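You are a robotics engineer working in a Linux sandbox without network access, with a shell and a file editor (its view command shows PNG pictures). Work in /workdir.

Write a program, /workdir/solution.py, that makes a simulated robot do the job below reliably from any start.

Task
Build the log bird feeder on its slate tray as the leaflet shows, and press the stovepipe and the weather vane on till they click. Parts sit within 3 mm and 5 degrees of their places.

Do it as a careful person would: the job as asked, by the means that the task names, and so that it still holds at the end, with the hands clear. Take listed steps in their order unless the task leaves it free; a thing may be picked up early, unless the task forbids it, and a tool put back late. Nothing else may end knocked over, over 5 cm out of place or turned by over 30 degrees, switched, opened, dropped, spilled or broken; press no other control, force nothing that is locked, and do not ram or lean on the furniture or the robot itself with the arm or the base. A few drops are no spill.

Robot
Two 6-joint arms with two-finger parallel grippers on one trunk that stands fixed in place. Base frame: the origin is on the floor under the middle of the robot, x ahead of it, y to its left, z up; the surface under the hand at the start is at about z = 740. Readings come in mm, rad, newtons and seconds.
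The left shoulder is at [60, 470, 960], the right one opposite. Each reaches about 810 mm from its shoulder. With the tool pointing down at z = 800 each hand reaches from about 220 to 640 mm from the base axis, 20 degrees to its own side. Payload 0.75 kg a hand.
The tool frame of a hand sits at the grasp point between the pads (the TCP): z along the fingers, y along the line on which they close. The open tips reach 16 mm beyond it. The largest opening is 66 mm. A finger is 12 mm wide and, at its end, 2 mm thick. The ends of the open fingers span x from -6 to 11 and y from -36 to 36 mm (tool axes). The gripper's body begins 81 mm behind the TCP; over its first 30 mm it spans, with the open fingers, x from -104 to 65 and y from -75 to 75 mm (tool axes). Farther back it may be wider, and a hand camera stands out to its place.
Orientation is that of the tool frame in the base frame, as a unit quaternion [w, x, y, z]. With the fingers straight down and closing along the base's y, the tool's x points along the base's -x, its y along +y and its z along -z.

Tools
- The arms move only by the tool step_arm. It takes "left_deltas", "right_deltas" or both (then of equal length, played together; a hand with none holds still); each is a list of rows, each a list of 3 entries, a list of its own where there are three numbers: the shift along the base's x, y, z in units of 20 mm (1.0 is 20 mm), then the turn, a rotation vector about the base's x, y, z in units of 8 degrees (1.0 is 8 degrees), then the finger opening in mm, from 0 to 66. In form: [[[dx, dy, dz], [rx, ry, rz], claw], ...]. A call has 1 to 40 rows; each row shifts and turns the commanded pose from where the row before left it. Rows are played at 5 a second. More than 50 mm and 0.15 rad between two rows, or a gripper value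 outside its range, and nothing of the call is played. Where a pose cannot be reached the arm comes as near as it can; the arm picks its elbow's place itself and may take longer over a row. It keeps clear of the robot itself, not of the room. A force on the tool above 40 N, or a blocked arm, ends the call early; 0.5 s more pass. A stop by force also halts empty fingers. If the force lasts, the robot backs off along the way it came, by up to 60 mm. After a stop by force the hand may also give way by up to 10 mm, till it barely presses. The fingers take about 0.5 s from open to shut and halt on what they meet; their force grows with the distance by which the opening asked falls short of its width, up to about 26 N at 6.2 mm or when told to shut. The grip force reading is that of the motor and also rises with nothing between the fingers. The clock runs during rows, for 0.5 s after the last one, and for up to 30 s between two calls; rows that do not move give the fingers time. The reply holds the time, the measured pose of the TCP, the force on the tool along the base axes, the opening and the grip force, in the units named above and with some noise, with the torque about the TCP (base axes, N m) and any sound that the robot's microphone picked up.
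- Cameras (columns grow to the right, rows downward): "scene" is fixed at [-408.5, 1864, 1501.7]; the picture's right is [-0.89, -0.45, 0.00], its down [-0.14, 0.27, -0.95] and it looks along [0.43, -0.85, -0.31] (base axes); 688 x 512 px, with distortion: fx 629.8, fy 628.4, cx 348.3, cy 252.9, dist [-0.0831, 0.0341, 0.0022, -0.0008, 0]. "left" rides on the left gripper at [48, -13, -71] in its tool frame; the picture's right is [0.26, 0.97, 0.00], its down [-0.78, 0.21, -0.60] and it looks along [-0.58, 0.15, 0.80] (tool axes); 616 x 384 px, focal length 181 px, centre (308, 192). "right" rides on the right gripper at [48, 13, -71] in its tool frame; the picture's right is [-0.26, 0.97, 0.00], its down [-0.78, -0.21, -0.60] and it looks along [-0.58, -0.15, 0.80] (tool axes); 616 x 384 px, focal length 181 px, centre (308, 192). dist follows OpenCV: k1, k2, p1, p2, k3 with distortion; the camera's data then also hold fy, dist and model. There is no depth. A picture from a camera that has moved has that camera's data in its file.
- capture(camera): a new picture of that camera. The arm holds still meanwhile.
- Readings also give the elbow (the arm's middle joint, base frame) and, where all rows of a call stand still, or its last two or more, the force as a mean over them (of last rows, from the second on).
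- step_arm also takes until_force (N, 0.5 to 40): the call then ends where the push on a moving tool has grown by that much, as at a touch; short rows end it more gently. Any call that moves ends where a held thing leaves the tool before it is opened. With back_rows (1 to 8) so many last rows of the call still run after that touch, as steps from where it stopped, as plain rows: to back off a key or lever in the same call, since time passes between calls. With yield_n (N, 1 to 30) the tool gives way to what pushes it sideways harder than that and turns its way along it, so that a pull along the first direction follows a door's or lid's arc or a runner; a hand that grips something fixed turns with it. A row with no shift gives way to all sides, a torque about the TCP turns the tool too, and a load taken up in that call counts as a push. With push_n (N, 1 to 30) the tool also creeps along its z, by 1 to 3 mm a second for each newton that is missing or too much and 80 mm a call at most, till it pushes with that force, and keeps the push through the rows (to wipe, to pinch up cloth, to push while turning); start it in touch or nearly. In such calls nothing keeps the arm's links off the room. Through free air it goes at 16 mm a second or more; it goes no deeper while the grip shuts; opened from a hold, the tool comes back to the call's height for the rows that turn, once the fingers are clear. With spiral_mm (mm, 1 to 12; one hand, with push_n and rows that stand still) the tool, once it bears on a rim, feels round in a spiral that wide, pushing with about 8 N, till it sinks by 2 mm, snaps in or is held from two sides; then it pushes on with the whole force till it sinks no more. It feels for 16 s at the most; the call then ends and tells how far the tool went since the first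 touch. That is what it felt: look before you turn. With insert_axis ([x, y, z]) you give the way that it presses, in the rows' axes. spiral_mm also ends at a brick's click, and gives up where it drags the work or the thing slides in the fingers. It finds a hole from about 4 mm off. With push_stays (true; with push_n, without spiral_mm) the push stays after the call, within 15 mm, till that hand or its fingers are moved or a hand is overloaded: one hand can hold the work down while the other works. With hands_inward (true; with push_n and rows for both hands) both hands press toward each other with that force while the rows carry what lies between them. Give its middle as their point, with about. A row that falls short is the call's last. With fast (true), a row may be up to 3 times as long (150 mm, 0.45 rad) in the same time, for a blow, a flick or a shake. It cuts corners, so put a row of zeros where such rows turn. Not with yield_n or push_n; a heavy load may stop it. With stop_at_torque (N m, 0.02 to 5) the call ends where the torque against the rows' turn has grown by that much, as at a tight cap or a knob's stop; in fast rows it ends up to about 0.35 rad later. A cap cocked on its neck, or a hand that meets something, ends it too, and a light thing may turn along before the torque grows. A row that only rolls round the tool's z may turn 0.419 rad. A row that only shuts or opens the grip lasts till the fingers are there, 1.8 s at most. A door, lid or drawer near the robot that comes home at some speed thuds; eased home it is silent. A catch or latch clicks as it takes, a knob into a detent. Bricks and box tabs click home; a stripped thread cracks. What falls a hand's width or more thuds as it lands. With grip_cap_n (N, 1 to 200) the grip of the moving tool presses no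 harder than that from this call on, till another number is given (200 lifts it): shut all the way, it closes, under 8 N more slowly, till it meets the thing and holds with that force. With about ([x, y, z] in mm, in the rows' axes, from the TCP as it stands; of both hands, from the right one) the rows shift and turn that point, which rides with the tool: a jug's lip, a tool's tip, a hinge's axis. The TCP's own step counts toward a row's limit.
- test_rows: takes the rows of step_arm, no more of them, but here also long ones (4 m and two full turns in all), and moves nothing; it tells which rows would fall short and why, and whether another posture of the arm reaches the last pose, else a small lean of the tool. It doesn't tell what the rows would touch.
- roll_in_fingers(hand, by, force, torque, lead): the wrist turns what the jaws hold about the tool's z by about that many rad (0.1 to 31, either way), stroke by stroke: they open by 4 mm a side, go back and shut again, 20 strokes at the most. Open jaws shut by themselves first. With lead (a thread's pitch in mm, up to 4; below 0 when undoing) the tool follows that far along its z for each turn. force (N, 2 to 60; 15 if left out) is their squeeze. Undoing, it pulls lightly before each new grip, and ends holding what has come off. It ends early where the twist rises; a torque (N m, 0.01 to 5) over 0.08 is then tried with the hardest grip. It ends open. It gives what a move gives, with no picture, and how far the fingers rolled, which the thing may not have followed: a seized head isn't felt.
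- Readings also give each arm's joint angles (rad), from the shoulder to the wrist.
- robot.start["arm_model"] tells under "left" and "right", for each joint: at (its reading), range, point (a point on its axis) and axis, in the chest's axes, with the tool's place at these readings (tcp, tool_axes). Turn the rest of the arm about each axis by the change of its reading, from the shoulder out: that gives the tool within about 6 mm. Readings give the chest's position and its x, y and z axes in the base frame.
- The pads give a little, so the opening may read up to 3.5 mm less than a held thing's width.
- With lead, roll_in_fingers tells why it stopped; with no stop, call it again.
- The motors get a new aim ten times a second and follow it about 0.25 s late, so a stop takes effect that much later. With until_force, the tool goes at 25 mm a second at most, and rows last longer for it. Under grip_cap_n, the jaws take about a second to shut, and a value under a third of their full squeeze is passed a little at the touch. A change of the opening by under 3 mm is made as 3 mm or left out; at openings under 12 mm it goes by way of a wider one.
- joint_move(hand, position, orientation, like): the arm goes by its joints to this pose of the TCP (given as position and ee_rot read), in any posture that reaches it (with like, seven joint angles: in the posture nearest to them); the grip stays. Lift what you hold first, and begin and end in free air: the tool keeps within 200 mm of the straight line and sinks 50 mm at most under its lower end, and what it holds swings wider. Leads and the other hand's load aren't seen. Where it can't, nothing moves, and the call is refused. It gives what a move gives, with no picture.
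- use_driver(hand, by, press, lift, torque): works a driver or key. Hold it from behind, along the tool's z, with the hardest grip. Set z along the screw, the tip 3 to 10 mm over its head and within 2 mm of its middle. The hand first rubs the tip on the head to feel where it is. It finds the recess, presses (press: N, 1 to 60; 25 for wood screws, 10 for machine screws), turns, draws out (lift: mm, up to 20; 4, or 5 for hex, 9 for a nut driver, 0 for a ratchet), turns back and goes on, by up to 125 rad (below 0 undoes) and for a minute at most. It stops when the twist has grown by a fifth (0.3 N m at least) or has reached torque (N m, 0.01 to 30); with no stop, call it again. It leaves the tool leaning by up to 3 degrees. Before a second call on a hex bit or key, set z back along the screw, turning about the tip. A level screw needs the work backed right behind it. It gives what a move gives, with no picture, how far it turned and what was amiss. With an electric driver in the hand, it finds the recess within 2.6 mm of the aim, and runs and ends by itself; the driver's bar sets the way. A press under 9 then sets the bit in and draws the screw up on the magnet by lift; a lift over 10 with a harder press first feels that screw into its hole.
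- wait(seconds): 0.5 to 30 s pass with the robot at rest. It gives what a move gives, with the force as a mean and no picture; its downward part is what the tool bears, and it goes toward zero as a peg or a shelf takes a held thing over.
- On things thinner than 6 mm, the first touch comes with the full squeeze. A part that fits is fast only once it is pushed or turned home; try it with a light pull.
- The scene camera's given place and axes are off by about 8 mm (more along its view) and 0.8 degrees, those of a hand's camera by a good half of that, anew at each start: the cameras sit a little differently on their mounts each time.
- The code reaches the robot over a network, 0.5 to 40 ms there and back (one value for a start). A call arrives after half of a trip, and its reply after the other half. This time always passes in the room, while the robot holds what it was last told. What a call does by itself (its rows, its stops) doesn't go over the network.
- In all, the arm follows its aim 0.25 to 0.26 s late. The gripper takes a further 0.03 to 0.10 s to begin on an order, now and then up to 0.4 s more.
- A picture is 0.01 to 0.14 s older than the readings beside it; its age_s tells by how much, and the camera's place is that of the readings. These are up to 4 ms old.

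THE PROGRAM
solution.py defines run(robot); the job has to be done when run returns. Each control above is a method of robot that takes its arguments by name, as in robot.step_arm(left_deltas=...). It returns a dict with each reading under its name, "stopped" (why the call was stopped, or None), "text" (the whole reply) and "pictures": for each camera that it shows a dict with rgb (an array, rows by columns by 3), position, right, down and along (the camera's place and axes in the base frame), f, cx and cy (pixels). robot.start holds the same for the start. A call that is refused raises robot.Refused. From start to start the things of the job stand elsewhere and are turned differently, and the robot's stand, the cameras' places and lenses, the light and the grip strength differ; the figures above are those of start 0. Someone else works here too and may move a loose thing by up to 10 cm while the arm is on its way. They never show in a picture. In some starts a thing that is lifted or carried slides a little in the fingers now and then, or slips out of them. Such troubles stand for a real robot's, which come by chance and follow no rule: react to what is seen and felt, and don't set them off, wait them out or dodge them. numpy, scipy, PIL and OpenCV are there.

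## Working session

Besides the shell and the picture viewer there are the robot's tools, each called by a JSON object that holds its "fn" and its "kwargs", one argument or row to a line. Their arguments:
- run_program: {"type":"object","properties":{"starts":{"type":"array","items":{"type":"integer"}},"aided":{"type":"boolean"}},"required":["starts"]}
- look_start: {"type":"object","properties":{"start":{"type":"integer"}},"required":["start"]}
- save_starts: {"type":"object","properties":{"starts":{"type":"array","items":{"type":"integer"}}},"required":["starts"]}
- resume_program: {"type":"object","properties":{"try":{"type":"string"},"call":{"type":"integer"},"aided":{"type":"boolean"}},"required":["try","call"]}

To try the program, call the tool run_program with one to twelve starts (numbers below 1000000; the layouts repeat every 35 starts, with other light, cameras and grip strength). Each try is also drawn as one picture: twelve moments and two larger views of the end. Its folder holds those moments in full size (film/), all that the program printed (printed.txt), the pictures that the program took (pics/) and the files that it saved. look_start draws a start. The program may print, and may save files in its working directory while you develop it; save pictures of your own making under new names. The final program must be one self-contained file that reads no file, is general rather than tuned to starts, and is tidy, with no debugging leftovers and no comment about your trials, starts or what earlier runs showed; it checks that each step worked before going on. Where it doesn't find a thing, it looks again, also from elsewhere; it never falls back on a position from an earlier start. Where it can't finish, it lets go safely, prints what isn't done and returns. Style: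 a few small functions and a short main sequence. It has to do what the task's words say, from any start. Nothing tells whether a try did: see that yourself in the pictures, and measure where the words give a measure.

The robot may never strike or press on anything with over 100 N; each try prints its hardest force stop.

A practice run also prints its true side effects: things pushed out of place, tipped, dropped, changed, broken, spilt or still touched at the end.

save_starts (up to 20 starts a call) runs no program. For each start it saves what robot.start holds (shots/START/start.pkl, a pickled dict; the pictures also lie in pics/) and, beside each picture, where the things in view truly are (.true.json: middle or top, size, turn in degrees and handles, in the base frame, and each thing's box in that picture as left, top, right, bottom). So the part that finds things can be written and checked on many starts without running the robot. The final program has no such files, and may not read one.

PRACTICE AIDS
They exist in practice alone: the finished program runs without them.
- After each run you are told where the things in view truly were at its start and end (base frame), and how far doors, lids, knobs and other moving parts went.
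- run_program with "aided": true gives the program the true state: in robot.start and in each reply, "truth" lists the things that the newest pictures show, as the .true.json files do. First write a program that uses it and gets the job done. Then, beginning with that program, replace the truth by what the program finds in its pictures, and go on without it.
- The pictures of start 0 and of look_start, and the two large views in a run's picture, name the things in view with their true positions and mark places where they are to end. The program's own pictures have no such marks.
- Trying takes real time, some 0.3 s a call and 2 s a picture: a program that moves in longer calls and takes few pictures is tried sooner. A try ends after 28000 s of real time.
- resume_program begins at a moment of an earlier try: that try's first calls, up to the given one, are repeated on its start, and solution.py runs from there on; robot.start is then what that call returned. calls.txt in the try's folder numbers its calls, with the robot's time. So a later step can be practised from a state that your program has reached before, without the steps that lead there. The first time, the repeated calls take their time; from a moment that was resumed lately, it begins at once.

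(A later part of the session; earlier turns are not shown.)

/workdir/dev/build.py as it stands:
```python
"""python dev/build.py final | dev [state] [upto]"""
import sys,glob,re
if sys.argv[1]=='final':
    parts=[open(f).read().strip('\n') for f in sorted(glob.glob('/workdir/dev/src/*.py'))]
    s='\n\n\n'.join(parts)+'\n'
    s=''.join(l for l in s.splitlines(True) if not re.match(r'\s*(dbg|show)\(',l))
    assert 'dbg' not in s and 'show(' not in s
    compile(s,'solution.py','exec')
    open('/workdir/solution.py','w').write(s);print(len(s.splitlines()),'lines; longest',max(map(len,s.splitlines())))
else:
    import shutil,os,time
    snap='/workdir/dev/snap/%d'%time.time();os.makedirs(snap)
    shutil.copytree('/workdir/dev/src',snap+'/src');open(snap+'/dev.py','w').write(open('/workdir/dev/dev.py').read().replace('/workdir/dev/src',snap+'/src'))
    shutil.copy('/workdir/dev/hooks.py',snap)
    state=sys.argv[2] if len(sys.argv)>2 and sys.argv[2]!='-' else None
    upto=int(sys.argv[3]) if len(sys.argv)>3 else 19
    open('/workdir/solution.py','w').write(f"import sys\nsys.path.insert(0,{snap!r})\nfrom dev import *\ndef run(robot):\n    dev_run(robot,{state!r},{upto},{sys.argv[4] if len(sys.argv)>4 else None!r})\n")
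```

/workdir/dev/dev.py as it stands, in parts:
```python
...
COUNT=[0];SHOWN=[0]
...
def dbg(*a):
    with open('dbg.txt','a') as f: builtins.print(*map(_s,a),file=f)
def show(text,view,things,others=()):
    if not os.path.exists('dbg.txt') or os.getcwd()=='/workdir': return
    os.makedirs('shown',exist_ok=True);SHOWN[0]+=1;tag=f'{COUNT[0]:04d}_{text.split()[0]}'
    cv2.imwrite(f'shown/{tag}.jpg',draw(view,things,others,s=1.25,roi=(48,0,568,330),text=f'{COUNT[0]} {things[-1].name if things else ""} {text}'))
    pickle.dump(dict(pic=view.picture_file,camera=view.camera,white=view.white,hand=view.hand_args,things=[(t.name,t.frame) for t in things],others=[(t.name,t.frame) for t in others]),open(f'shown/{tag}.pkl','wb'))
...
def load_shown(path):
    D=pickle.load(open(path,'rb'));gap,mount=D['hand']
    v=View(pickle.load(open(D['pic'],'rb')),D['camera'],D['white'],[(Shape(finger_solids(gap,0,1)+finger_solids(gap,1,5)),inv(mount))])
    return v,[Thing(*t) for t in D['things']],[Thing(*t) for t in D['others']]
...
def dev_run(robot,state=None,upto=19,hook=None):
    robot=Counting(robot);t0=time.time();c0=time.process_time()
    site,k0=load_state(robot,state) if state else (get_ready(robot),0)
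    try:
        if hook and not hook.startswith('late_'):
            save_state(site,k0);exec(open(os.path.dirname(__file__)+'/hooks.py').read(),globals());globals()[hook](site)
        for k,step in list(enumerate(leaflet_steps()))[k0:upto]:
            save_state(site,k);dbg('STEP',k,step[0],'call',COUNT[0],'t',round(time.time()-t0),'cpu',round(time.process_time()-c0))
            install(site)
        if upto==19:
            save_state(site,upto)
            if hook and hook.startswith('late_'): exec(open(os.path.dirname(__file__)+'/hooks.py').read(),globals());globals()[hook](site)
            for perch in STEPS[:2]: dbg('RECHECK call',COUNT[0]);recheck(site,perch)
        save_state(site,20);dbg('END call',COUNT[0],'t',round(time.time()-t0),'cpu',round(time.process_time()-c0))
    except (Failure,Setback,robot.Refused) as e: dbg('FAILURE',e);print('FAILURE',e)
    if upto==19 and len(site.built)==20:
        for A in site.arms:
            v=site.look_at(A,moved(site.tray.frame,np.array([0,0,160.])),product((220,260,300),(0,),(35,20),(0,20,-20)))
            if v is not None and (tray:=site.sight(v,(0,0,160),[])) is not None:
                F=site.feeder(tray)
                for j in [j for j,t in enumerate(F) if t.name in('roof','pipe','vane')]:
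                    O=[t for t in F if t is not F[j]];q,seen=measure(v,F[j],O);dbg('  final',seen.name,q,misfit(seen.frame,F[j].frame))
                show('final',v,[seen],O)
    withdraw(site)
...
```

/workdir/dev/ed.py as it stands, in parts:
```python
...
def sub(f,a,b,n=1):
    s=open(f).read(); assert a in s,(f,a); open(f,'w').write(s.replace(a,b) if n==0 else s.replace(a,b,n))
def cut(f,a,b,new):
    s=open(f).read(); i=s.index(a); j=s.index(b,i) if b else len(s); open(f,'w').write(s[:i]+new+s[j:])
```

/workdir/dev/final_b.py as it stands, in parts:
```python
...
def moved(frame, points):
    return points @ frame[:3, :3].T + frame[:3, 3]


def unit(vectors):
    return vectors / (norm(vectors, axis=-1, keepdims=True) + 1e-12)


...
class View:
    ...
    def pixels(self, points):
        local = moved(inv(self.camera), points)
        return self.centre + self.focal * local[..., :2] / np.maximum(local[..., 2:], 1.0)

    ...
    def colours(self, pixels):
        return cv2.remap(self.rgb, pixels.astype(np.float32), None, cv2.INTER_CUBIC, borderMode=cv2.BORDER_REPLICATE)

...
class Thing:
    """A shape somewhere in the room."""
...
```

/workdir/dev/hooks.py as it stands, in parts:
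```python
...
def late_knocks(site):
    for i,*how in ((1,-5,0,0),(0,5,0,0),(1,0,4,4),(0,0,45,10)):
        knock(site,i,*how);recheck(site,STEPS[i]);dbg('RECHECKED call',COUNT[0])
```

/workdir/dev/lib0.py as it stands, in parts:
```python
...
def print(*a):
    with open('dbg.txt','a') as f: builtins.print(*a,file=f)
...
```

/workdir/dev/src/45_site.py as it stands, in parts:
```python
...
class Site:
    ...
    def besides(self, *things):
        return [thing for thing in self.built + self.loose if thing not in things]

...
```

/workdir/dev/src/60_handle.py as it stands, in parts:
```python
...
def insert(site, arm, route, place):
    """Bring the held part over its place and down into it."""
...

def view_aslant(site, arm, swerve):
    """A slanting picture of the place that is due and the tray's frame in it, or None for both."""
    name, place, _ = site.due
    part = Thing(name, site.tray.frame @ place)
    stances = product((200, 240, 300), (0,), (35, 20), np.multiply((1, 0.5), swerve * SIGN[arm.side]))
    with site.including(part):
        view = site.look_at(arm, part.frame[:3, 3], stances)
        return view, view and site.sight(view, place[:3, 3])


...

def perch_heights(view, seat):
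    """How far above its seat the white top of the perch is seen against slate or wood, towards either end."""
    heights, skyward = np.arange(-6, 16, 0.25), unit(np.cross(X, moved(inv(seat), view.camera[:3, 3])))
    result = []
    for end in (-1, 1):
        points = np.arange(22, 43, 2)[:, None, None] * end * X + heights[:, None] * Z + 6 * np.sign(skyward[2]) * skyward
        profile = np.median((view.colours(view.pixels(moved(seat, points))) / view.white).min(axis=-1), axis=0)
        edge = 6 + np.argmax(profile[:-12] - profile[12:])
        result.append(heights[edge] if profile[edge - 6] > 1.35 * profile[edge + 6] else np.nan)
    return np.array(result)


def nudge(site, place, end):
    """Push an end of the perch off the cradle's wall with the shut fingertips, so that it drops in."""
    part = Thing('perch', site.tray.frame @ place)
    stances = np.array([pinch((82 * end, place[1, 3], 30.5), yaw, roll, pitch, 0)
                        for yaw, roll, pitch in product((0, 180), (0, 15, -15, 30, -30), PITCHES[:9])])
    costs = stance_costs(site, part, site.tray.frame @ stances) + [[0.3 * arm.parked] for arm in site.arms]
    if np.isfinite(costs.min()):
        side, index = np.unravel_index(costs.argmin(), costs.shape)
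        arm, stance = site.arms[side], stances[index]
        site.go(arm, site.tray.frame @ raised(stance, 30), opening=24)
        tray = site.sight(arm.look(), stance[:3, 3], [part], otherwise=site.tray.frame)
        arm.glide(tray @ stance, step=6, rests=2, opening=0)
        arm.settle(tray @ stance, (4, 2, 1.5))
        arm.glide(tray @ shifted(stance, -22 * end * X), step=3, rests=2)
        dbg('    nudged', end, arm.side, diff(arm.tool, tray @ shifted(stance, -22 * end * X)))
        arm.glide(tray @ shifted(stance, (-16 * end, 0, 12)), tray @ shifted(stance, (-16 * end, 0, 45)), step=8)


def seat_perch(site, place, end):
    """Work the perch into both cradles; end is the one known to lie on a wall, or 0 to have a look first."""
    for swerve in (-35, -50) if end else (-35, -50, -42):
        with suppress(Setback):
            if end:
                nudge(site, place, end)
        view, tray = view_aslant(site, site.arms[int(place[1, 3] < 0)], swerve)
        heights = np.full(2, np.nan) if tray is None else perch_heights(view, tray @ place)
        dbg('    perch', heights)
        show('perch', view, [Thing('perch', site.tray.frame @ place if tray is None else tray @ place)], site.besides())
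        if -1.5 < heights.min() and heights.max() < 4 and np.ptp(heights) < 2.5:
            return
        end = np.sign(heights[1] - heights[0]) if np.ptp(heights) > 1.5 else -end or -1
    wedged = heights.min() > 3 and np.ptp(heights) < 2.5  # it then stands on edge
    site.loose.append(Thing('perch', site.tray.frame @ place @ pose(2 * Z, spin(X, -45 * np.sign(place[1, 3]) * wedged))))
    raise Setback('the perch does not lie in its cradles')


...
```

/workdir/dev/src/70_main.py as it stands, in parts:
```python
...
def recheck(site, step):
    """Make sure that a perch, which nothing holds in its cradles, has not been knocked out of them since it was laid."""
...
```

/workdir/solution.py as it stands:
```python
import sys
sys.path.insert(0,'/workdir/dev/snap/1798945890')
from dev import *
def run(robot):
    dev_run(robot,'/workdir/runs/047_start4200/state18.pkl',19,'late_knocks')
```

{"fn": "resume_program", "kwargs": {
  "try": "047_start4200",
  "call": 542
}}

```text
start 4200: the program ran to its end; ended at 1864 s after 301 calls; force stops 0; side effects: none; picture: runs/054_start4200/film.png
truly, at the start (base frame, mm): birch perch middle [348.0, -11.0, 746.0], turned -175.0 degrees; birch perch middle [645.0, -123.0, 746.0], turned -91.0 degrees; long log middle [316.0, 353.0, 752.0], turned -72.0 degrees; long log middle [388.0, 350.0, 752.0], turned -94.0 degrees; short log middle [340.0, 234.0, 752.0], turned 178.0 degrees; short log middle [319.0, 80.0, 752.0], turned 108.0 degrees; long log middle [437.0, 363.0, 752.0], turned -95.0 degrees; long log middle [491.0, 365.0, 752.0], turned -92.0 degrees; short log middle [436.0, 204.0, 752.0], turned -90.0 degrees; short log middle [518.0, 217.0, 752.0], turned -47.0 degrees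; long log middle [562.0, 489.0, 752.0], turned -159.0 degrees; long log middle [657.0, 404.0, 752.0], turned -3.0 degrees; short log middle [647.0, 322.0, 752.0], turned -179.0 degrees; short log middle [634.0, 120.0, 752.0], turned 101.0 degrees; red gable middle [504.0, -202.0, 789.0], turned -83.0 degrees; green gable middle [593.0, -194.0, 789.0], turned -91.0 degrees
truly, at the end (base frame, mm): birch perch middle [521.0, -106.0, 776.0], turned -176.0 degrees; birch perch middle [509.0, 84.0, 781.0], turned -172.0 degrees; long log middle [481.0, -16.0, 789.0], turned 93.0 degrees; long log middle [550.0, -12.0, 789.0], turned -87.0 degrees; short log middle [513.0, 31.0, 778.0], turned 4.0 degrees; short log middle [518.0, -58.0, 778.0], turned 4.0 degrees; long log middle [550.0, -11.0, 766.0], turned 93.0 degrees; short log middle [518.0, -59.0, 801.0], turned 3.0 degrees; short log middle [513.0, 31.0, 801.0], turned 3.0 degrees; long log middle [551.0, -11.0, 813.0], turned -86.0 degrees; long log middle [481.0, -16.0, 813.0], turned -87.0 degrees; short log middle [519.0, -58.0, 825.0], turned -176.0 degrees; short log middle [513.0, 31.0, 825.0], turned -176.0 degrees; red gable middle [480.0, -16.0, 875.0], turned -86.0 degrees; green gable middle [550.0, -11.0, 875.0], turned -86.0 degrees; shingled roof middle [516.0, -13.0, 882.0], turned -85.0 degrees
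```

```bash
cd /workdir; awk '/start perch/{p=1} p' runs/054_start4200/dbg.txt | grep -v "settle" | cut -c1-150 | head -150
```

```text
  start perch [508.3 86.3 776.0] left cost 12.4 grasp 5.0 staged
    sight 0.69 [0.7 2.7 -0.2 0.3 -0.0 0.2]
    look 0.93 [0.7 2.7 -0.2 0.3 -0.0 0.2]
    gap 13.00 [1.5 1.2 3.8 -0.0 0.3 -0.1]
    load 0.68 [1.5 6.0 -0.8 30.0 1.9 -0.4]
    load 0.71 [-0.2 -0.0 -0.4 -0.0 0.6 -0.1]
    sight 0.60 [-0.5 0.3 -0.1 0.2 0.0 -0.2]
KNOCKED 1 -5 0 0 call 619
    sight 0.74 [0.8 1.1 -0.2 -0.0 0.0 -0.0]
    perch [7.8 3.5]
    sight 0.79 [-1.9 -1.4 -0.5 0.1 0.0 -0.0]
    nudged -1.00 left [-5.1 -2.7 -7.2 0.4 0.7 0.0]
    sight 0.48 [1.6 -5.6 0.1 0.0 -0.0 0.4]
    perch [7.8 5.8]
    sight 0.21 [-2.9 -2.9 0.0 0.0 -0.0 0.8]
    nudged -1.00 left [-3.0 -2.7 -5.3 0.3 0.1 0.1]
    sight 0.59 [0.9 -8.9 -0.2 0.0 0.0 1.1]
    perch [3.8 2.0]
RECHECKED call 638
  start perch [513.3 -112.7 776.0] right cost 12.4 grasp 6.0 staged
    sight 0.68 [6.3 -5.0 -0.1 0.3 0.1 2.9]
    look 0.80 [6.2 -5.1 -0.1 0.3 0.1 2.9]
    gap 13.00 [0.3 0.8 1.6 0.1 -0.1 -0.4]
    load 0.73 [0.7 -6.3 -0.4 -35.9 1.9 0.9]
    load 0.77 [-0.2 -0.0 0.1 -0.0 0.8 0.1]
    sight 0.72 [0.1 -0.2 -0.0 0.2 0.1 -0.0]
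KNOCKED 0 5 0 0 call 656
    sight 0.62 [0.8 0.2 -0.2 0.2 0.0 0.1]
    perch [3.2 8.0]
    sight 0.55 [0.0 -0.0 0.4 0.3 0.7 0.0]
    nudged 1.00 right [0.2 -0.0 1.6 -0.1 -0.5 0.5]
    sight 0.68 [0.9 0.6 -0.1 0.1 0.0 0.2]
    perch [2.2 2.2]
RECHECKED call 666
  start perch [506.4 68.0 776.0] left cost 12.4 grasp 6.0 staged
    sight 0.78 [-0.2 2.5 -0.4 0.3 -0.3 0.4]
    look 0.97 [0.0 2.5 -0.4 0.2 -0.3 0.4]
    gap 13.00 [-1.7 -0.1 3.0 -0.0 -0.3 -0.2]
    load 0.83 [2.0 6.2 0.1 36.0 1.3 -0.8]
    load 0.81 [-0.2 0.0 -0.1 -0.0 0.4 -0.1]
    sight 0.67 [-2.1 -0.1 -0.5 0.3 -0.4 0.7]
KNOCKED 1 0 4 4 call 685
    sight 0.74 [-0.8 0.6 -0.3 -0.1 -0.1 0.3]
    perch [2.5 4.5]
    sight 0.59 [-2.5 -0.5 -0.2 0.4 -0.2 -0.0]
    nudged 1.00 left [5.0 0.7 0.1 0.0 -0.8 0.3]
    sight 0.76 [2.5 0.3 -0.3 -0.0 -0.1 0.1]
    perch [2.0 2.8]
RECHECKED call 695
  start perch [521.1 -114.7 776.0] right cost 12.4 grasp 6.0 staged
    sight 0.69 [-1.5 -2.7 -0.1 0.3 -0.0 -0.0]
    look 0.84 [-1.7 -2.6 -0.1 0.3 -0.1 -0.0]
    gap 13.00 [0.3 -0.2 4.7 0.1 0.1 -0.2]
    load 0.87 [-1.0 -5.4 0.3 -35.9 2.0 1.1]
    load 0.85 [-0.1 0.0 -0.3 -0.0 0.4 0.1]
    sight 0.66 [0.2 -0.5 -0.0 0.2 0.0 -0.2]
KNOCKED 0 0 45 10 call 710
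    sight 0.72 [0.5 0.1 -0.1 0.1 -0.2 -0.0]
    perch [-2.0 2.5]
    sight 0.59 [-0.2 -0.0 -0.2 -0.1 -0.5 -0.0]
    nudged 1.00 right [-0.4 0.3 1.9 -0.1 -0.4 0.6]
    sight 0.70 [0.7 -0.2 -0.2 0.1 0.0 0.0]
    perch [-3.0 -4.0]
    sight 0.72 [0.6 -0.6 -0.2 -0.0 0.2 -0.0]
    nudged -1.00 right [-5.9 0.9 -1.5 -0.5 0.7 0.4]
    sight 0.68 [-1.8 6.9 -0.0 0.2 0.0 -1.9]
    perch [-3.8 12.8]
  RECHECK failed
  start perch [517.8 -110.3 778.0] right cost 12.3 grasp 5.0 staged
    sight 0.77 [-0.8 -0.2 0.1 0.3 0.1 -0.2]
    look 0.14 [-0.8 -0.1 0.1 0.3 0.0 -0.2]
    refound perch [524.3 -161.4 745.6] 0.67
  SETBACK the perch is not where it was
  start perch [524.3 -161.4 745.6] right cost 7.4 grasp 2.0 direct
    look 0.72 [0.3 -0.2 0.2 0.0 0.1 0.0]
    gap 10.90 [-0.5 1.2 1.1 -0.2 -0.0 -0.2]
    load 0.93 [0.1 -1.7 -1.0 -12.2 0.1 0.2]
    load 0.87 [-0.3 0.2 -0.7 -0.0 0.8 -0.0]
    sight 0.75 [-0.7 -0.2 -0.3 0.2 0.0 -0.4]
    sight 0.62 [-1.1 0.3 -0.2 -0.1 -0.2 -0.4]
    nudged -1 right [-3.2 0.9 -1.7 -0.1 0.1 0.2]
    sight 0.59 [-0.1 0.1 0.0 0.1 0.0 -0.3]
    perch [5.8 5.8]
    sight 0.49 [-1.3 -0.7 0.2 0.4 0.4 -0.4]
    nudged 1 right [2.0 0.5 5.7 -0.1 -0.7 0.0]
    sight 0.65 [0.7 0.3 -0.1 0.1 -0.0 0.2]
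    perch [5.8 6.0]
  SETBACK the perch does not lie in its cradles
  start perch [517.8 -110.3 778.0] right cost 2.4 grasp 0.0 direct
    sight 0.64 [0.4 0.6 -0.3 0.3 -0.1 0.1]
    look 0.74 [0.4 0.2 -0.6 0.3 0.0 0.1]
    gap 10.90 [1.0 3.1 4.9 -0.1 0.2 -0.2]
    load 0.61 [0.1 3.0 -0.8 -0.1 1.0 -0.1]
    load 0.99 [1.3 0.0 -0.9 0.0 -0.3 0.1]
    sight 0.72 [0.1 0.1 -0.1 0.2 0.0 -0.0]
    sight 0.65 [0.2 0.7 -0.3 -0.2 -0.1 -0.0]
    nudged -1 right [-3.5 1.6 -1.2 -0.0 0.1 0.1]
    sight 0.59 [0.9 0.9 -0.1 0.2 0.1 0.0]
    perch [5.5 6.2]
    sight 0.53 [-0.2 0.5 -0.0 0.6 0.2 0.0]
    nudged 1 right [2.2 0.3 4.8 -0.2 -0.6 -0.3]
    sight 0.64 [1.1 0.5 -0.2 0.1 0.1 0.2]
    perch [5.8 6.2]
  SETBACK the perch does not lie in its cradles
  start perch [517.8 -110.3 778.0] right cost 2.6 grasp 0.1 direct
    sight 0.62 [0.4 0.4 -0.3 0.3 -0.0 -0.0]
    look 0.73 [0.4 0.1 -0.4 0.3 -0.1 0.0]
    gap 10.90 [1.3 3.1 4.3 -0.0 0.3 -0.6]
    load 0.96 [1.6 3.2 -1.8 0.0 0.3 -0.5]
    load 0.96 [-0.2 -0.0 -0.7 0.1 0.6 0.3]
    sight 0.67 [0.0 0.4 -0.1 0.1 0.0 0.1]
    sight 0.69 [1.3 0.4 -0.4 0.0 0.3 0.2]
    nudged -1 right [-1.9 3.1 0.7 0.2 0.4 0.2]
    sight 0.59 [0.9 1.0 -0.1 0.1 0.0 0.2]
    perch [6.2 6.0]
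    sight 0.58 [-0.1 0.4 0.3 0.5 0.6 0.0]
    nudged 1 right [-1.0 1.5 3.7 -0.1 -0.2 0.0]
    sight 0.63 [1.9 1.5 -0.1 0.1 -0.1 0.6]
    perch [2.5 2.2]
RECHECKED call 832
RECHECK call 832
    sight 0.63 [2.0 1.4 -0.0 0.1 -0.1 0.5]
    perch [2.5 2.8]
RECHECK call 834
    sight 0.75 [0.6 4.2 -0.3 -0.0 -0.1 0.6]
    perch [2.5 3.0]
END call 837 t 1216 cpu 65
    sight 0.73 [-0.5 -2.6 0.1 0.0 -0.3 0.5]
  final roof 0.83 [0.3 0.5 0.4 -0.6 -0.2 0.7]
  final pipe 0.52 [-0.0 -0.0 -0.6 0.0 -0.2 -0.1]
  final vane 0.81 [-0.4 0.0 0.3 -0.5 0.5 0.0]
    sight 0.80 [-1.4 0.5 -0.0 0.2 -0.4 0.4]
  final roof 0.85 [-0.0 -0.5 0.3 0.6 -0.0 0.3]
  final pipe 0.61 [-0.1 0.3 -0.6 -0.4 0.2 -0.1]
  final vane 0.81 [0.5 -0.1 -0.4 0.2 -0.1 0.3]
```

```bash
cd /workdir/dev && cat > e_.py <<'EOF'
from ed import *
sub('60_handle.py', "def view_aslant(site, arm, swerve):", "def view_aslant(site, arm, swerve, leans=(35, 20)):")
sub('60_handle.py', "product((200, 240, 300), (0,), (35, 20), np.multiply", "product((200, 240, 300), (0,), leans, np.multiply")
cut('60_handle.py', 'def perch_heights(view, seat):', 'def nudge(', '''def perch_heights(site, swerve, leans):
    """How far above its seat the white top of the perch that is due seems to be, towards either end; from a new picture."""
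    place, heights, result = site.due[1], np.arange(-12, 16, 0.25), np.full(2, np.nan)
    view, tray = view_aslant(site, site.arms[int(place[1, 3] < 0)], swerve, leans)
    for index, end in enumerate((-1, 1) * (tray is not None)):
        across = unit(np.cross(X, moved(inv(tray @ place), view.camera[:3, 3]))) * np.sign(place[1, 3])
        points = np.arange(22, 43, 2)[:, None, None] * end * X + (6 + 0.72 * heights[:, None]) * across
        profile = np.median((view.colours(view.pixels(moved(tray @ place, points))) / view.white).min(axis=-1), axis=0)
        edge = 6 + np.argmax(profile[:-12] - profile[12:])
        result[index] = heights[edge] if profile[edge - 6] > 1.35 * profile[edge + 6] else np.nan
    dbg('    perch', leans[0], result, view and moved(inv(site.tray.frame @ place), view.camera[:3, 3]))
    show('perch', view, [Thing('perch', (site.tray.frame if tray is None else tray) @ place)], site.besides())
    return result


''')
cut('60_handle.py', "        view, tray = view_aslant(site, site.arms[int(place[1, 3] < 0)], swerve)\n", "        end = np.sign(heights[1]", '''        heights = perch_heights(site, swerve, (35, 20))
        lies_level = -1.5 < heights.min() and heights.max() < 4 and np.ptp(heights) < 2.5
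        if lies_level and not np.any(perch_heights(site, swerve, (0, 8)) < -3):  # one on the outer wall shows only from above
            return
''')
sub('../hooks.py', "((1,-5,0,0),(0,5,0,0),(1,0,4,4),(0,0,45,10))", "((1,0,6,0),(0,0,4,4),(1,0,4,-4))")
sub('../hooks.py', "    for i,*how in", "    for perch in STEPS[:2]: dbg('RECHECK call',COUNT[0]);recheck(site,perch)\n    for i,*how in")
EOF
python e_.py && cd .. && python - <<'EOF'
import sys; sys.path.insert(0,'/workdir/dev')
import dev
from dev import *
G=vars(dev);G['dbg']=G['show']=lambda *a:None
class S: pass
R=[]
for f in sorted(glob.glob('/workdir/runs/04[2-7]_*/shown/*perch.pkl'))+sorted(glob.glob('/workdir/runs/05[34]_*/shown/*perch.pkl')):
    v,t,o=load_shown(f);y=np.sign((inv(o[0].frame)@t[0].frame)[1,3]);step=STEPS[int(y>0)]
    s=S();s.due=step;s.arms=[0,0];s.tray=o[0];s.besides=lambda:[]
    G['view_aslant']=lambda *a:(v,t[0].frame@inv(step[1]))
    h=perch_heights(s,0,(35,));ok=-1.5<h.min() and h.max()<4 and np.ptp(h)<2.5
    if ok: R.append(h)
    else: print(f[14:17],f[23:28],f[-14:-10],h,end=' | ')
print(len(R),np.percentile(R,[0,5,50,95,100]))
EOF
python dev/build.py dev /workdir/runs/047_start4200/state18.pkl 19 late_knocks
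```

```text
042 2011/ 0085 [3.5  7.75] | 043 2003/ 0082 [2.75  nan] | 043 2003/ 0089 [2.25  nan] | 043 2003/ 0117 [-10.25   5.  ] | 043 2003/ 0124 [-10.25   4.75] | 044 3009/ 0117 [3.75 9.75] | 045 3522/ 0117 [6.25 6.25] | 045 3522/ 0127 [6. 6.] | 053 4200/ 0622 [13.   5.5] | 053 4200/ 0650 [9.25 4.5 ] | 053 4200/ 0658 [9.  6.5] | 053 4200/ 1014 [9.  7.5] | 054 4200/ 0621 [8.25 3.75] | 054 4200/ 0630 [8.5 6. ] | 054 4200/ 0638 [4. 2.] | 054 4200/ 0658 [3.25 8.5 ] | 054 4200/ 0687 [2.5 5. ] | 054 4200/ 0712 [-2.  2.] | 054 4200/ 0719 [-3.25 -3.75] | 054 4200/ 0726 [-4.   -3.25] | 054 4200/ 0754 [6. 6.] | 054 4200/ 0761 [6.   6.25] | 054 4200/ 0790 [5.75 6.25] | 054 4200/ 0797 [6.  6.5] | 054 4200/ 0825 [6.25 6.  ] | 89 [1.   1.25 1.75 2.5  3.25]
```

{"fn": "resume_program", "kwargs": {
  "try": "047_start4200",
  "call": 542
}}

```text
start 4200: the program ran to its end; ended at 1712 s after 238 calls; force stops 0; side effects: none; picture: runs/055_start4200/film.png
truly, at the start (base frame, mm): birch perch middle [348.0, -11.0, 746.0], turned -175.0 degrees; birch perch middle [645.0, -123.0, 746.0], turned -91.0 degrees; long log middle [316.0, 353.0, 752.0], turned -72.0 degrees; long log middle [388.0, 350.0, 752.0], turned -94.0 degrees; short log middle [340.0, 234.0, 752.0], turned 178.0 degrees; short log middle [319.0, 80.0, 752.0], turned 108.0 degrees; long log middle [437.0, 363.0, 752.0], turned -95.0 degrees; long log middle [491.0, 365.0, 752.0], turned -92.0 degrees; short log middle [436.0, 204.0, 752.0], turned -90.0 degrees; short log middle [518.0, 217.0, 752.0], turned -47.0 degrees; long log middle [562.0, 489.0, 752.0], turned -159.0 degrees; long log middle [657.0, 404.0, 752.0], turned -3.0 degrees; short log middle [647.0,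 322.0, 752.0], turned -179.0 degrees; short log middle [634.0, 120.0, 752.0], turned 101.0 degrees; red gable middle [504.0, -202.0, 789.0], turned -83.0 degrees; green gable middle [593.0, -194.0, 789.0], turned -91.0 degrees
truly, at the end (base frame, mm): birch perch middle [507.0, -88.0, 776.0], turned 177.0 degrees; birch perch middle [517.0, 98.0, 776.0], turned 177.0 degrees; long log middle [477.0, 6.0, 789.0], turned 87.0 degrees; long log middle [547.0, 3.0, 789.0], turned -93.0 degrees; short log middle [515.0, 49.0, 778.0], turned -3.0 degrees; short log middle [510.0, -40.0, 778.0], turned -2.0 degrees; long log middle [476.0, 8.0, 766.0], turned -93.0 degrees; long log middle [547.0, 4.0, 766.0], turned 87.0 degrees; short log middle [510.0, -40.0, 801.0], turned -3.0 degrees; short log middle [515.0, 50.0, 801.0], turned -3.0 degrees; long log middle [547.0, 4.0, 813.0], turned -93.0 degrees; long log middle [477.0, 6.0, 813.0], turned -93.0 degrees; short log middle [510.0, -40.0, 825.0], turned 177.0 degrees; short log middle [514.0, 50.0, 825.0], turned 178.0 degrees; red gable middle [477.0, 7.0, 875.0], turned -93.0 degrees; green gable middle [547.0, 4.0, 875.0], turned -93.0 degrees
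```

```bash
cd /workdir; awk '/RECHECK call/{p=1} p' runs/055_start4200/dbg.txt | grep -v "settle\|sight\|load\|final" | cut -c1-130 | head -110
```

```text
RECHECK call 601
    perch 35 [2.5 2.2] [-37.9 -140.6 136.7]
    perch 0 [2.0 1.5] [-14.9 -53.0 190.0]
RECHECK call 605
    perch 35 [1.5 1.8] [-36.6 135.5 130.2]
    perch 0 [0.2 1.0] [-14.9 61.9 182.0]
  start perch [509.8 89.6 776.0] left cost 12.4 grasp 6.0 staged
    look 0.95 [-0.8 -0.4 -0.6 0.2 -0.2 0.0]
    gap 13.00 [-0.6 -0.2 3.1 -0.4 0.2 -0.1]
KNOCKED 1 0 6 0 call 627
    perch 35 [7.0 10.8] [-35.1 137.9 133.2]
    nudged 1.00 left [1.7 -1.8 -2.6 0.3 -0.3 0.1]
    perch 35 [1.8 1.8] [-1.0 143.6 135.0]
    perch 0 [1.2 1.5] [1.6 65.8 182.6]
RECHECKED call 639
  start perch [506.6 -97.5 776.0] right cost 12.4 grasp 6.0 staged
    look 0.86 [0.5 -2.5 -0.2 0.2 0.1 0.1]
    gap 13.00 [0.8 0.2 5.0 -0.1 -0.1 0.2]
KNOCKED 0 0 4 4 call 658
    perch 35 [2.8 3.8] [-36.9 -141.3 136.6]
    perch 0 [0.0 -4.8] [-14.5 -54.0 190.2]
    nudged -1 right [-6.0 1.4 -2.8 -0.3 0.6 0.5]
    perch 35 [2.8 4.2] [-0.4 -146.5 134.6]
    nudged 1 right [4.2 -2.6 6.4 0.2 -1.4 -0.2]
    perch 35 [2.2 2.2] [-19.8 -145.8 137.0]
    perch 0 [0.0 -6.8] [-27.1 -48.6 189.9]
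  RECHECK failed
  start perch [507.0 -99.9 778.0] right cost 12.3 grasp 5.0 staged
    look 0.81 [1.2 0.8 -0.2 0.2 0.0 0.4]
    gap 13.00 [-2.4 2.4 -0.8 -0.1 -0.4 -0.6]
  SETBACK the perch is not seen in the hand
  SETBACK the perch is not seen in the hand
  stage [539.4 -379.7 746.0] -73.89
  start perch [541.5 -379.7 746.0] right cost 2.4 grasp 0.0 direct
    look 0.75 [-1.1 -0.1 0.2 0.0 -0.2 1.9]
    gap 10.90 [-0.3 0.5 0.2 0.1 0.1 -0.0]
    nudged -1 right [-5.4 -0.1 -4.3 -0.4 0.2 0.3]
    perch 35 [1.5 1.8] [-34.1 -153.2 135.8]
    perch 0 [0.8 0.8] [-13.5 -54.9 188.6]
RECHECKED call 734
  start perch [515.1 95.8 776.0] left cost 12.4 grasp 6.0 staged
    look 0.90 [0.1 2.1 -0.4 0.3 -0.1 -0.0]
    gap 13.00 [-0.9 0.7 2.9 -0.2 0.0 0.1]
KNOCKED 1 0 4 -4 call 752
    perch 35 [8.0 10.8] [-42.9 135.3 135.4]
    nudged 1.00 left [1.3 -2.0 -2.2 -0.1 -0.4 0.0]
    perch 35 [2.0 2.2] [-9.2 142.3 136.2]
    perch 0 [1.5 1.8] [-1.8 64.6 184.1]
RECHECKED call 764
RECHECK call 764
    perch 35 [1.5 1.5] [-30.8 -141.2 132.9]
    perch 0 [0.5 0.8] [-28.7 -49.5 188.9]
RECHECK call 769
    perch 35 [1.8 2.0] [-45.9 133.4 132.6]
    perch 0 [1.2 1.8] [-19.6 61.5 184.4]
END call 774 t 850 cpu 49
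```

```bash
cd /workdir && python dev/build.py final && cp solution.py dev/final_c.py && rm -f dbg.txt; awk 'length>130' solution.py; grep -n "def perch_heights" -A45 solution.py; tail -62 solution.py
```

```text
1908 lines; longest 130
1681:def perch_heights(site, swerve, leans):
1682-    """How far above its seat the white top of the perch that is due seems to be, towards either end; from a new picture."""
1683-    place, heights, result = site.due[1], np.arange(-12, 16, 0.25), np.full(2, np.nan)
1684-    view, tray = view_aslant(site, site.arms[int(place[1, 3] < 0)], swerve, leans)
1685-    for index, end in enumerate((-1, 1) * (tray is not None)):
1686-        across = unit(np.cross(X, moved(inv(tray @ place), view.camera[:3, 3]))) * np.sign(place[1, 3])
1687-        points = np.arange(22, 43, 2)[:, None, None] * end * X + (6 + 0.72 * heights[:, None]) * across
1688-        profile = np.median((view.colours(view.pixels(moved(tray @ place, points))) / view.white).min(axis=-1), axis=0)
1689-        edge = 6 + np.argmax(profile[:-12] - profile[12:])
1690-        result[index] = heights[edge] if profile[edge - 6] > 1.35 * profile[edge + 6] else np.nan
1691-    return result
1692-
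1693-
1694-def nudge(site, place, end):
1695-    """Push an end of the perch off the cradle's wall with the shut fingertips, so that it drops in."""
1696-    part = Thing('perch', site.tray.frame @ place)
1697-    stances = np.array([pinch((82 * end, place[1, 3], 30.5), yaw, roll, pitch, 0)
1698-                        for yaw, roll, pitch in product((0, 180), (0, 15, -15, 30, -30), PITCHES[:9])])
1699-    costs = stance_costs(site, part, site.tray.frame @ stances) + [[0.3 * arm.parked] for arm in site.arms]
1700-    if np.isfinite(costs.min()):
1701-        side, index = np.unravel_index(costs.argmin(), costs.shape)
1702-        arm, stance = site.arms[side], stances[index]
1703-        site.go(arm, site.tray.frame @ raised(stance, 30), opening=24)
1704-        tray = site.sight(arm.look(), stance[:3, 3], [part], otherwise=site.tray.frame)
1705-        arm.glide(tray @ stance, step=6, rests=2, opening=0)
1706-        arm.settle(tray @ stance, (4, 2, 1.5))
1707-        arm.glide(tray @ shifted(stance, -22 * end * X), step=3, rests=2)
1708-        arm.glide(tray @ shifted(stance, (-16 * end, 0, 12)), tray @ shifted(stance, (-16 * end, 0, 45)), step=8)
1709-
1710-
1711-def seat_perch(site, place, end):
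1712-    """Work the perch into both cradles; end is the one known to lie on a wall, or 0 to have a look first."""
1713-    for swerve in (-35, -50) if end else (-35, -50, -42):
1714-        with suppress(Setback):
1715-            if end:
1716-                nudge(site, place, end)
1717-        heights = perch_heights(site, swerve, (35, 20))
1718-        lies_level = -1.5 < heights.min() and heights.max() < 4 and np.ptp(heights) < 2.5
1719-        if lies_level and not np.any(perch_heights(site, swerve, (0, 8)) < -3):  # one on the outer wall shows only from above
1720-            return
1721-        end = np.sign(heights[1] - heights[0]) if np.ptp(heights) > 1.5 else -end or -1
1722-    wedged = heights.min() > 3 and np.ptp(heights) < 2.5  # it then stands on edge
1723-    site.loose.append(Thing('perch', site.tray.frame @ place @ pose(2 * Z, spin(X, -45 * np.sign(place[1, 3]) * wedged))))
1724-    raise Setback('the perch does not lie in its cradles')
1725-
1726-

# ---------------------------------------------------------------- the job

def get_ready(robot):
    """Calibrate the arms, and find the tray and the parts."""
    arms = [Arm(robot, side) for side in SIGN]
    site = Site(arms, calibrate(arms))
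    site.search(KIT, tumbled=False)
    return site


def recheck(site, step):
    """Make sure that a perch, which nothing holds in its cradles, has not been knocked out of them since it was laid."""
    site.reopen(step)
    try:
        seat_perch(site, step[1], end=0)
        site.tick_off()
    except Setback:
        recover(site)
        install(site)


def review(site):
    """Look over the finished feeder, and report how the last parts sit on it."""
    arm, top = min(site.arms, key=lambda arm: arm.parked), STEPS[-3][1][:3, 3]
    view = site.look_at(arm, moved(site.tray.frame, top), product((220, 260, 300), (0,), (35, 20), (0, 20, -20)))
    if view and (tray := site.sight(view, top)) is not None:
        feeder = site.feeder(tray)
        for part in (part for part in feeder if part.name in ('roof', *PRESSED)):
            quality, seen = measure(view, part, [other for other in feeder if other is not part])
            shift, twist = norm(misfit(seen.frame, part.frame).reshape(2, 3), axis=1)
            verdict = f'sits {shift:.1f} mm and {twist:.1f} degrees off' if quality > 0.3 else 'is not seen well'
            print(f'The {part.name} {verdict}.')


def withdraw(site):
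    """Put down whatever is still held, and take both hands away from the work."""
    for arm in site.arms:
        with suppress(Setback, Failure):
            if arm.load and (spot := route_for(site, arm.load.name).spot(arm, apart=True)) is not None:
                set_down(site, arm, spot)
        with suppress(Setback, Failure):
            if arm.load:
                let_go(site, arm)
            arm.park(Relief(site.besides()))


def run(robot):
    site = None
    try:
        site = get_ready(robot)
        while site.steps:
            install(site)
        for perch in STEPS[:KIT['perch']]:
            recheck(site, perch)
        with suppress(Setback, Failure):
            review(site)
    except (Failure, Setback, robot.Refused) as reason:
        remaining = site.steps if site else STEPS
        print(f'Stopped, because {reason}. Not done: {", ".join(name for name, _, _ in remaining)}.')
    if site:
        withdraw(site)
```

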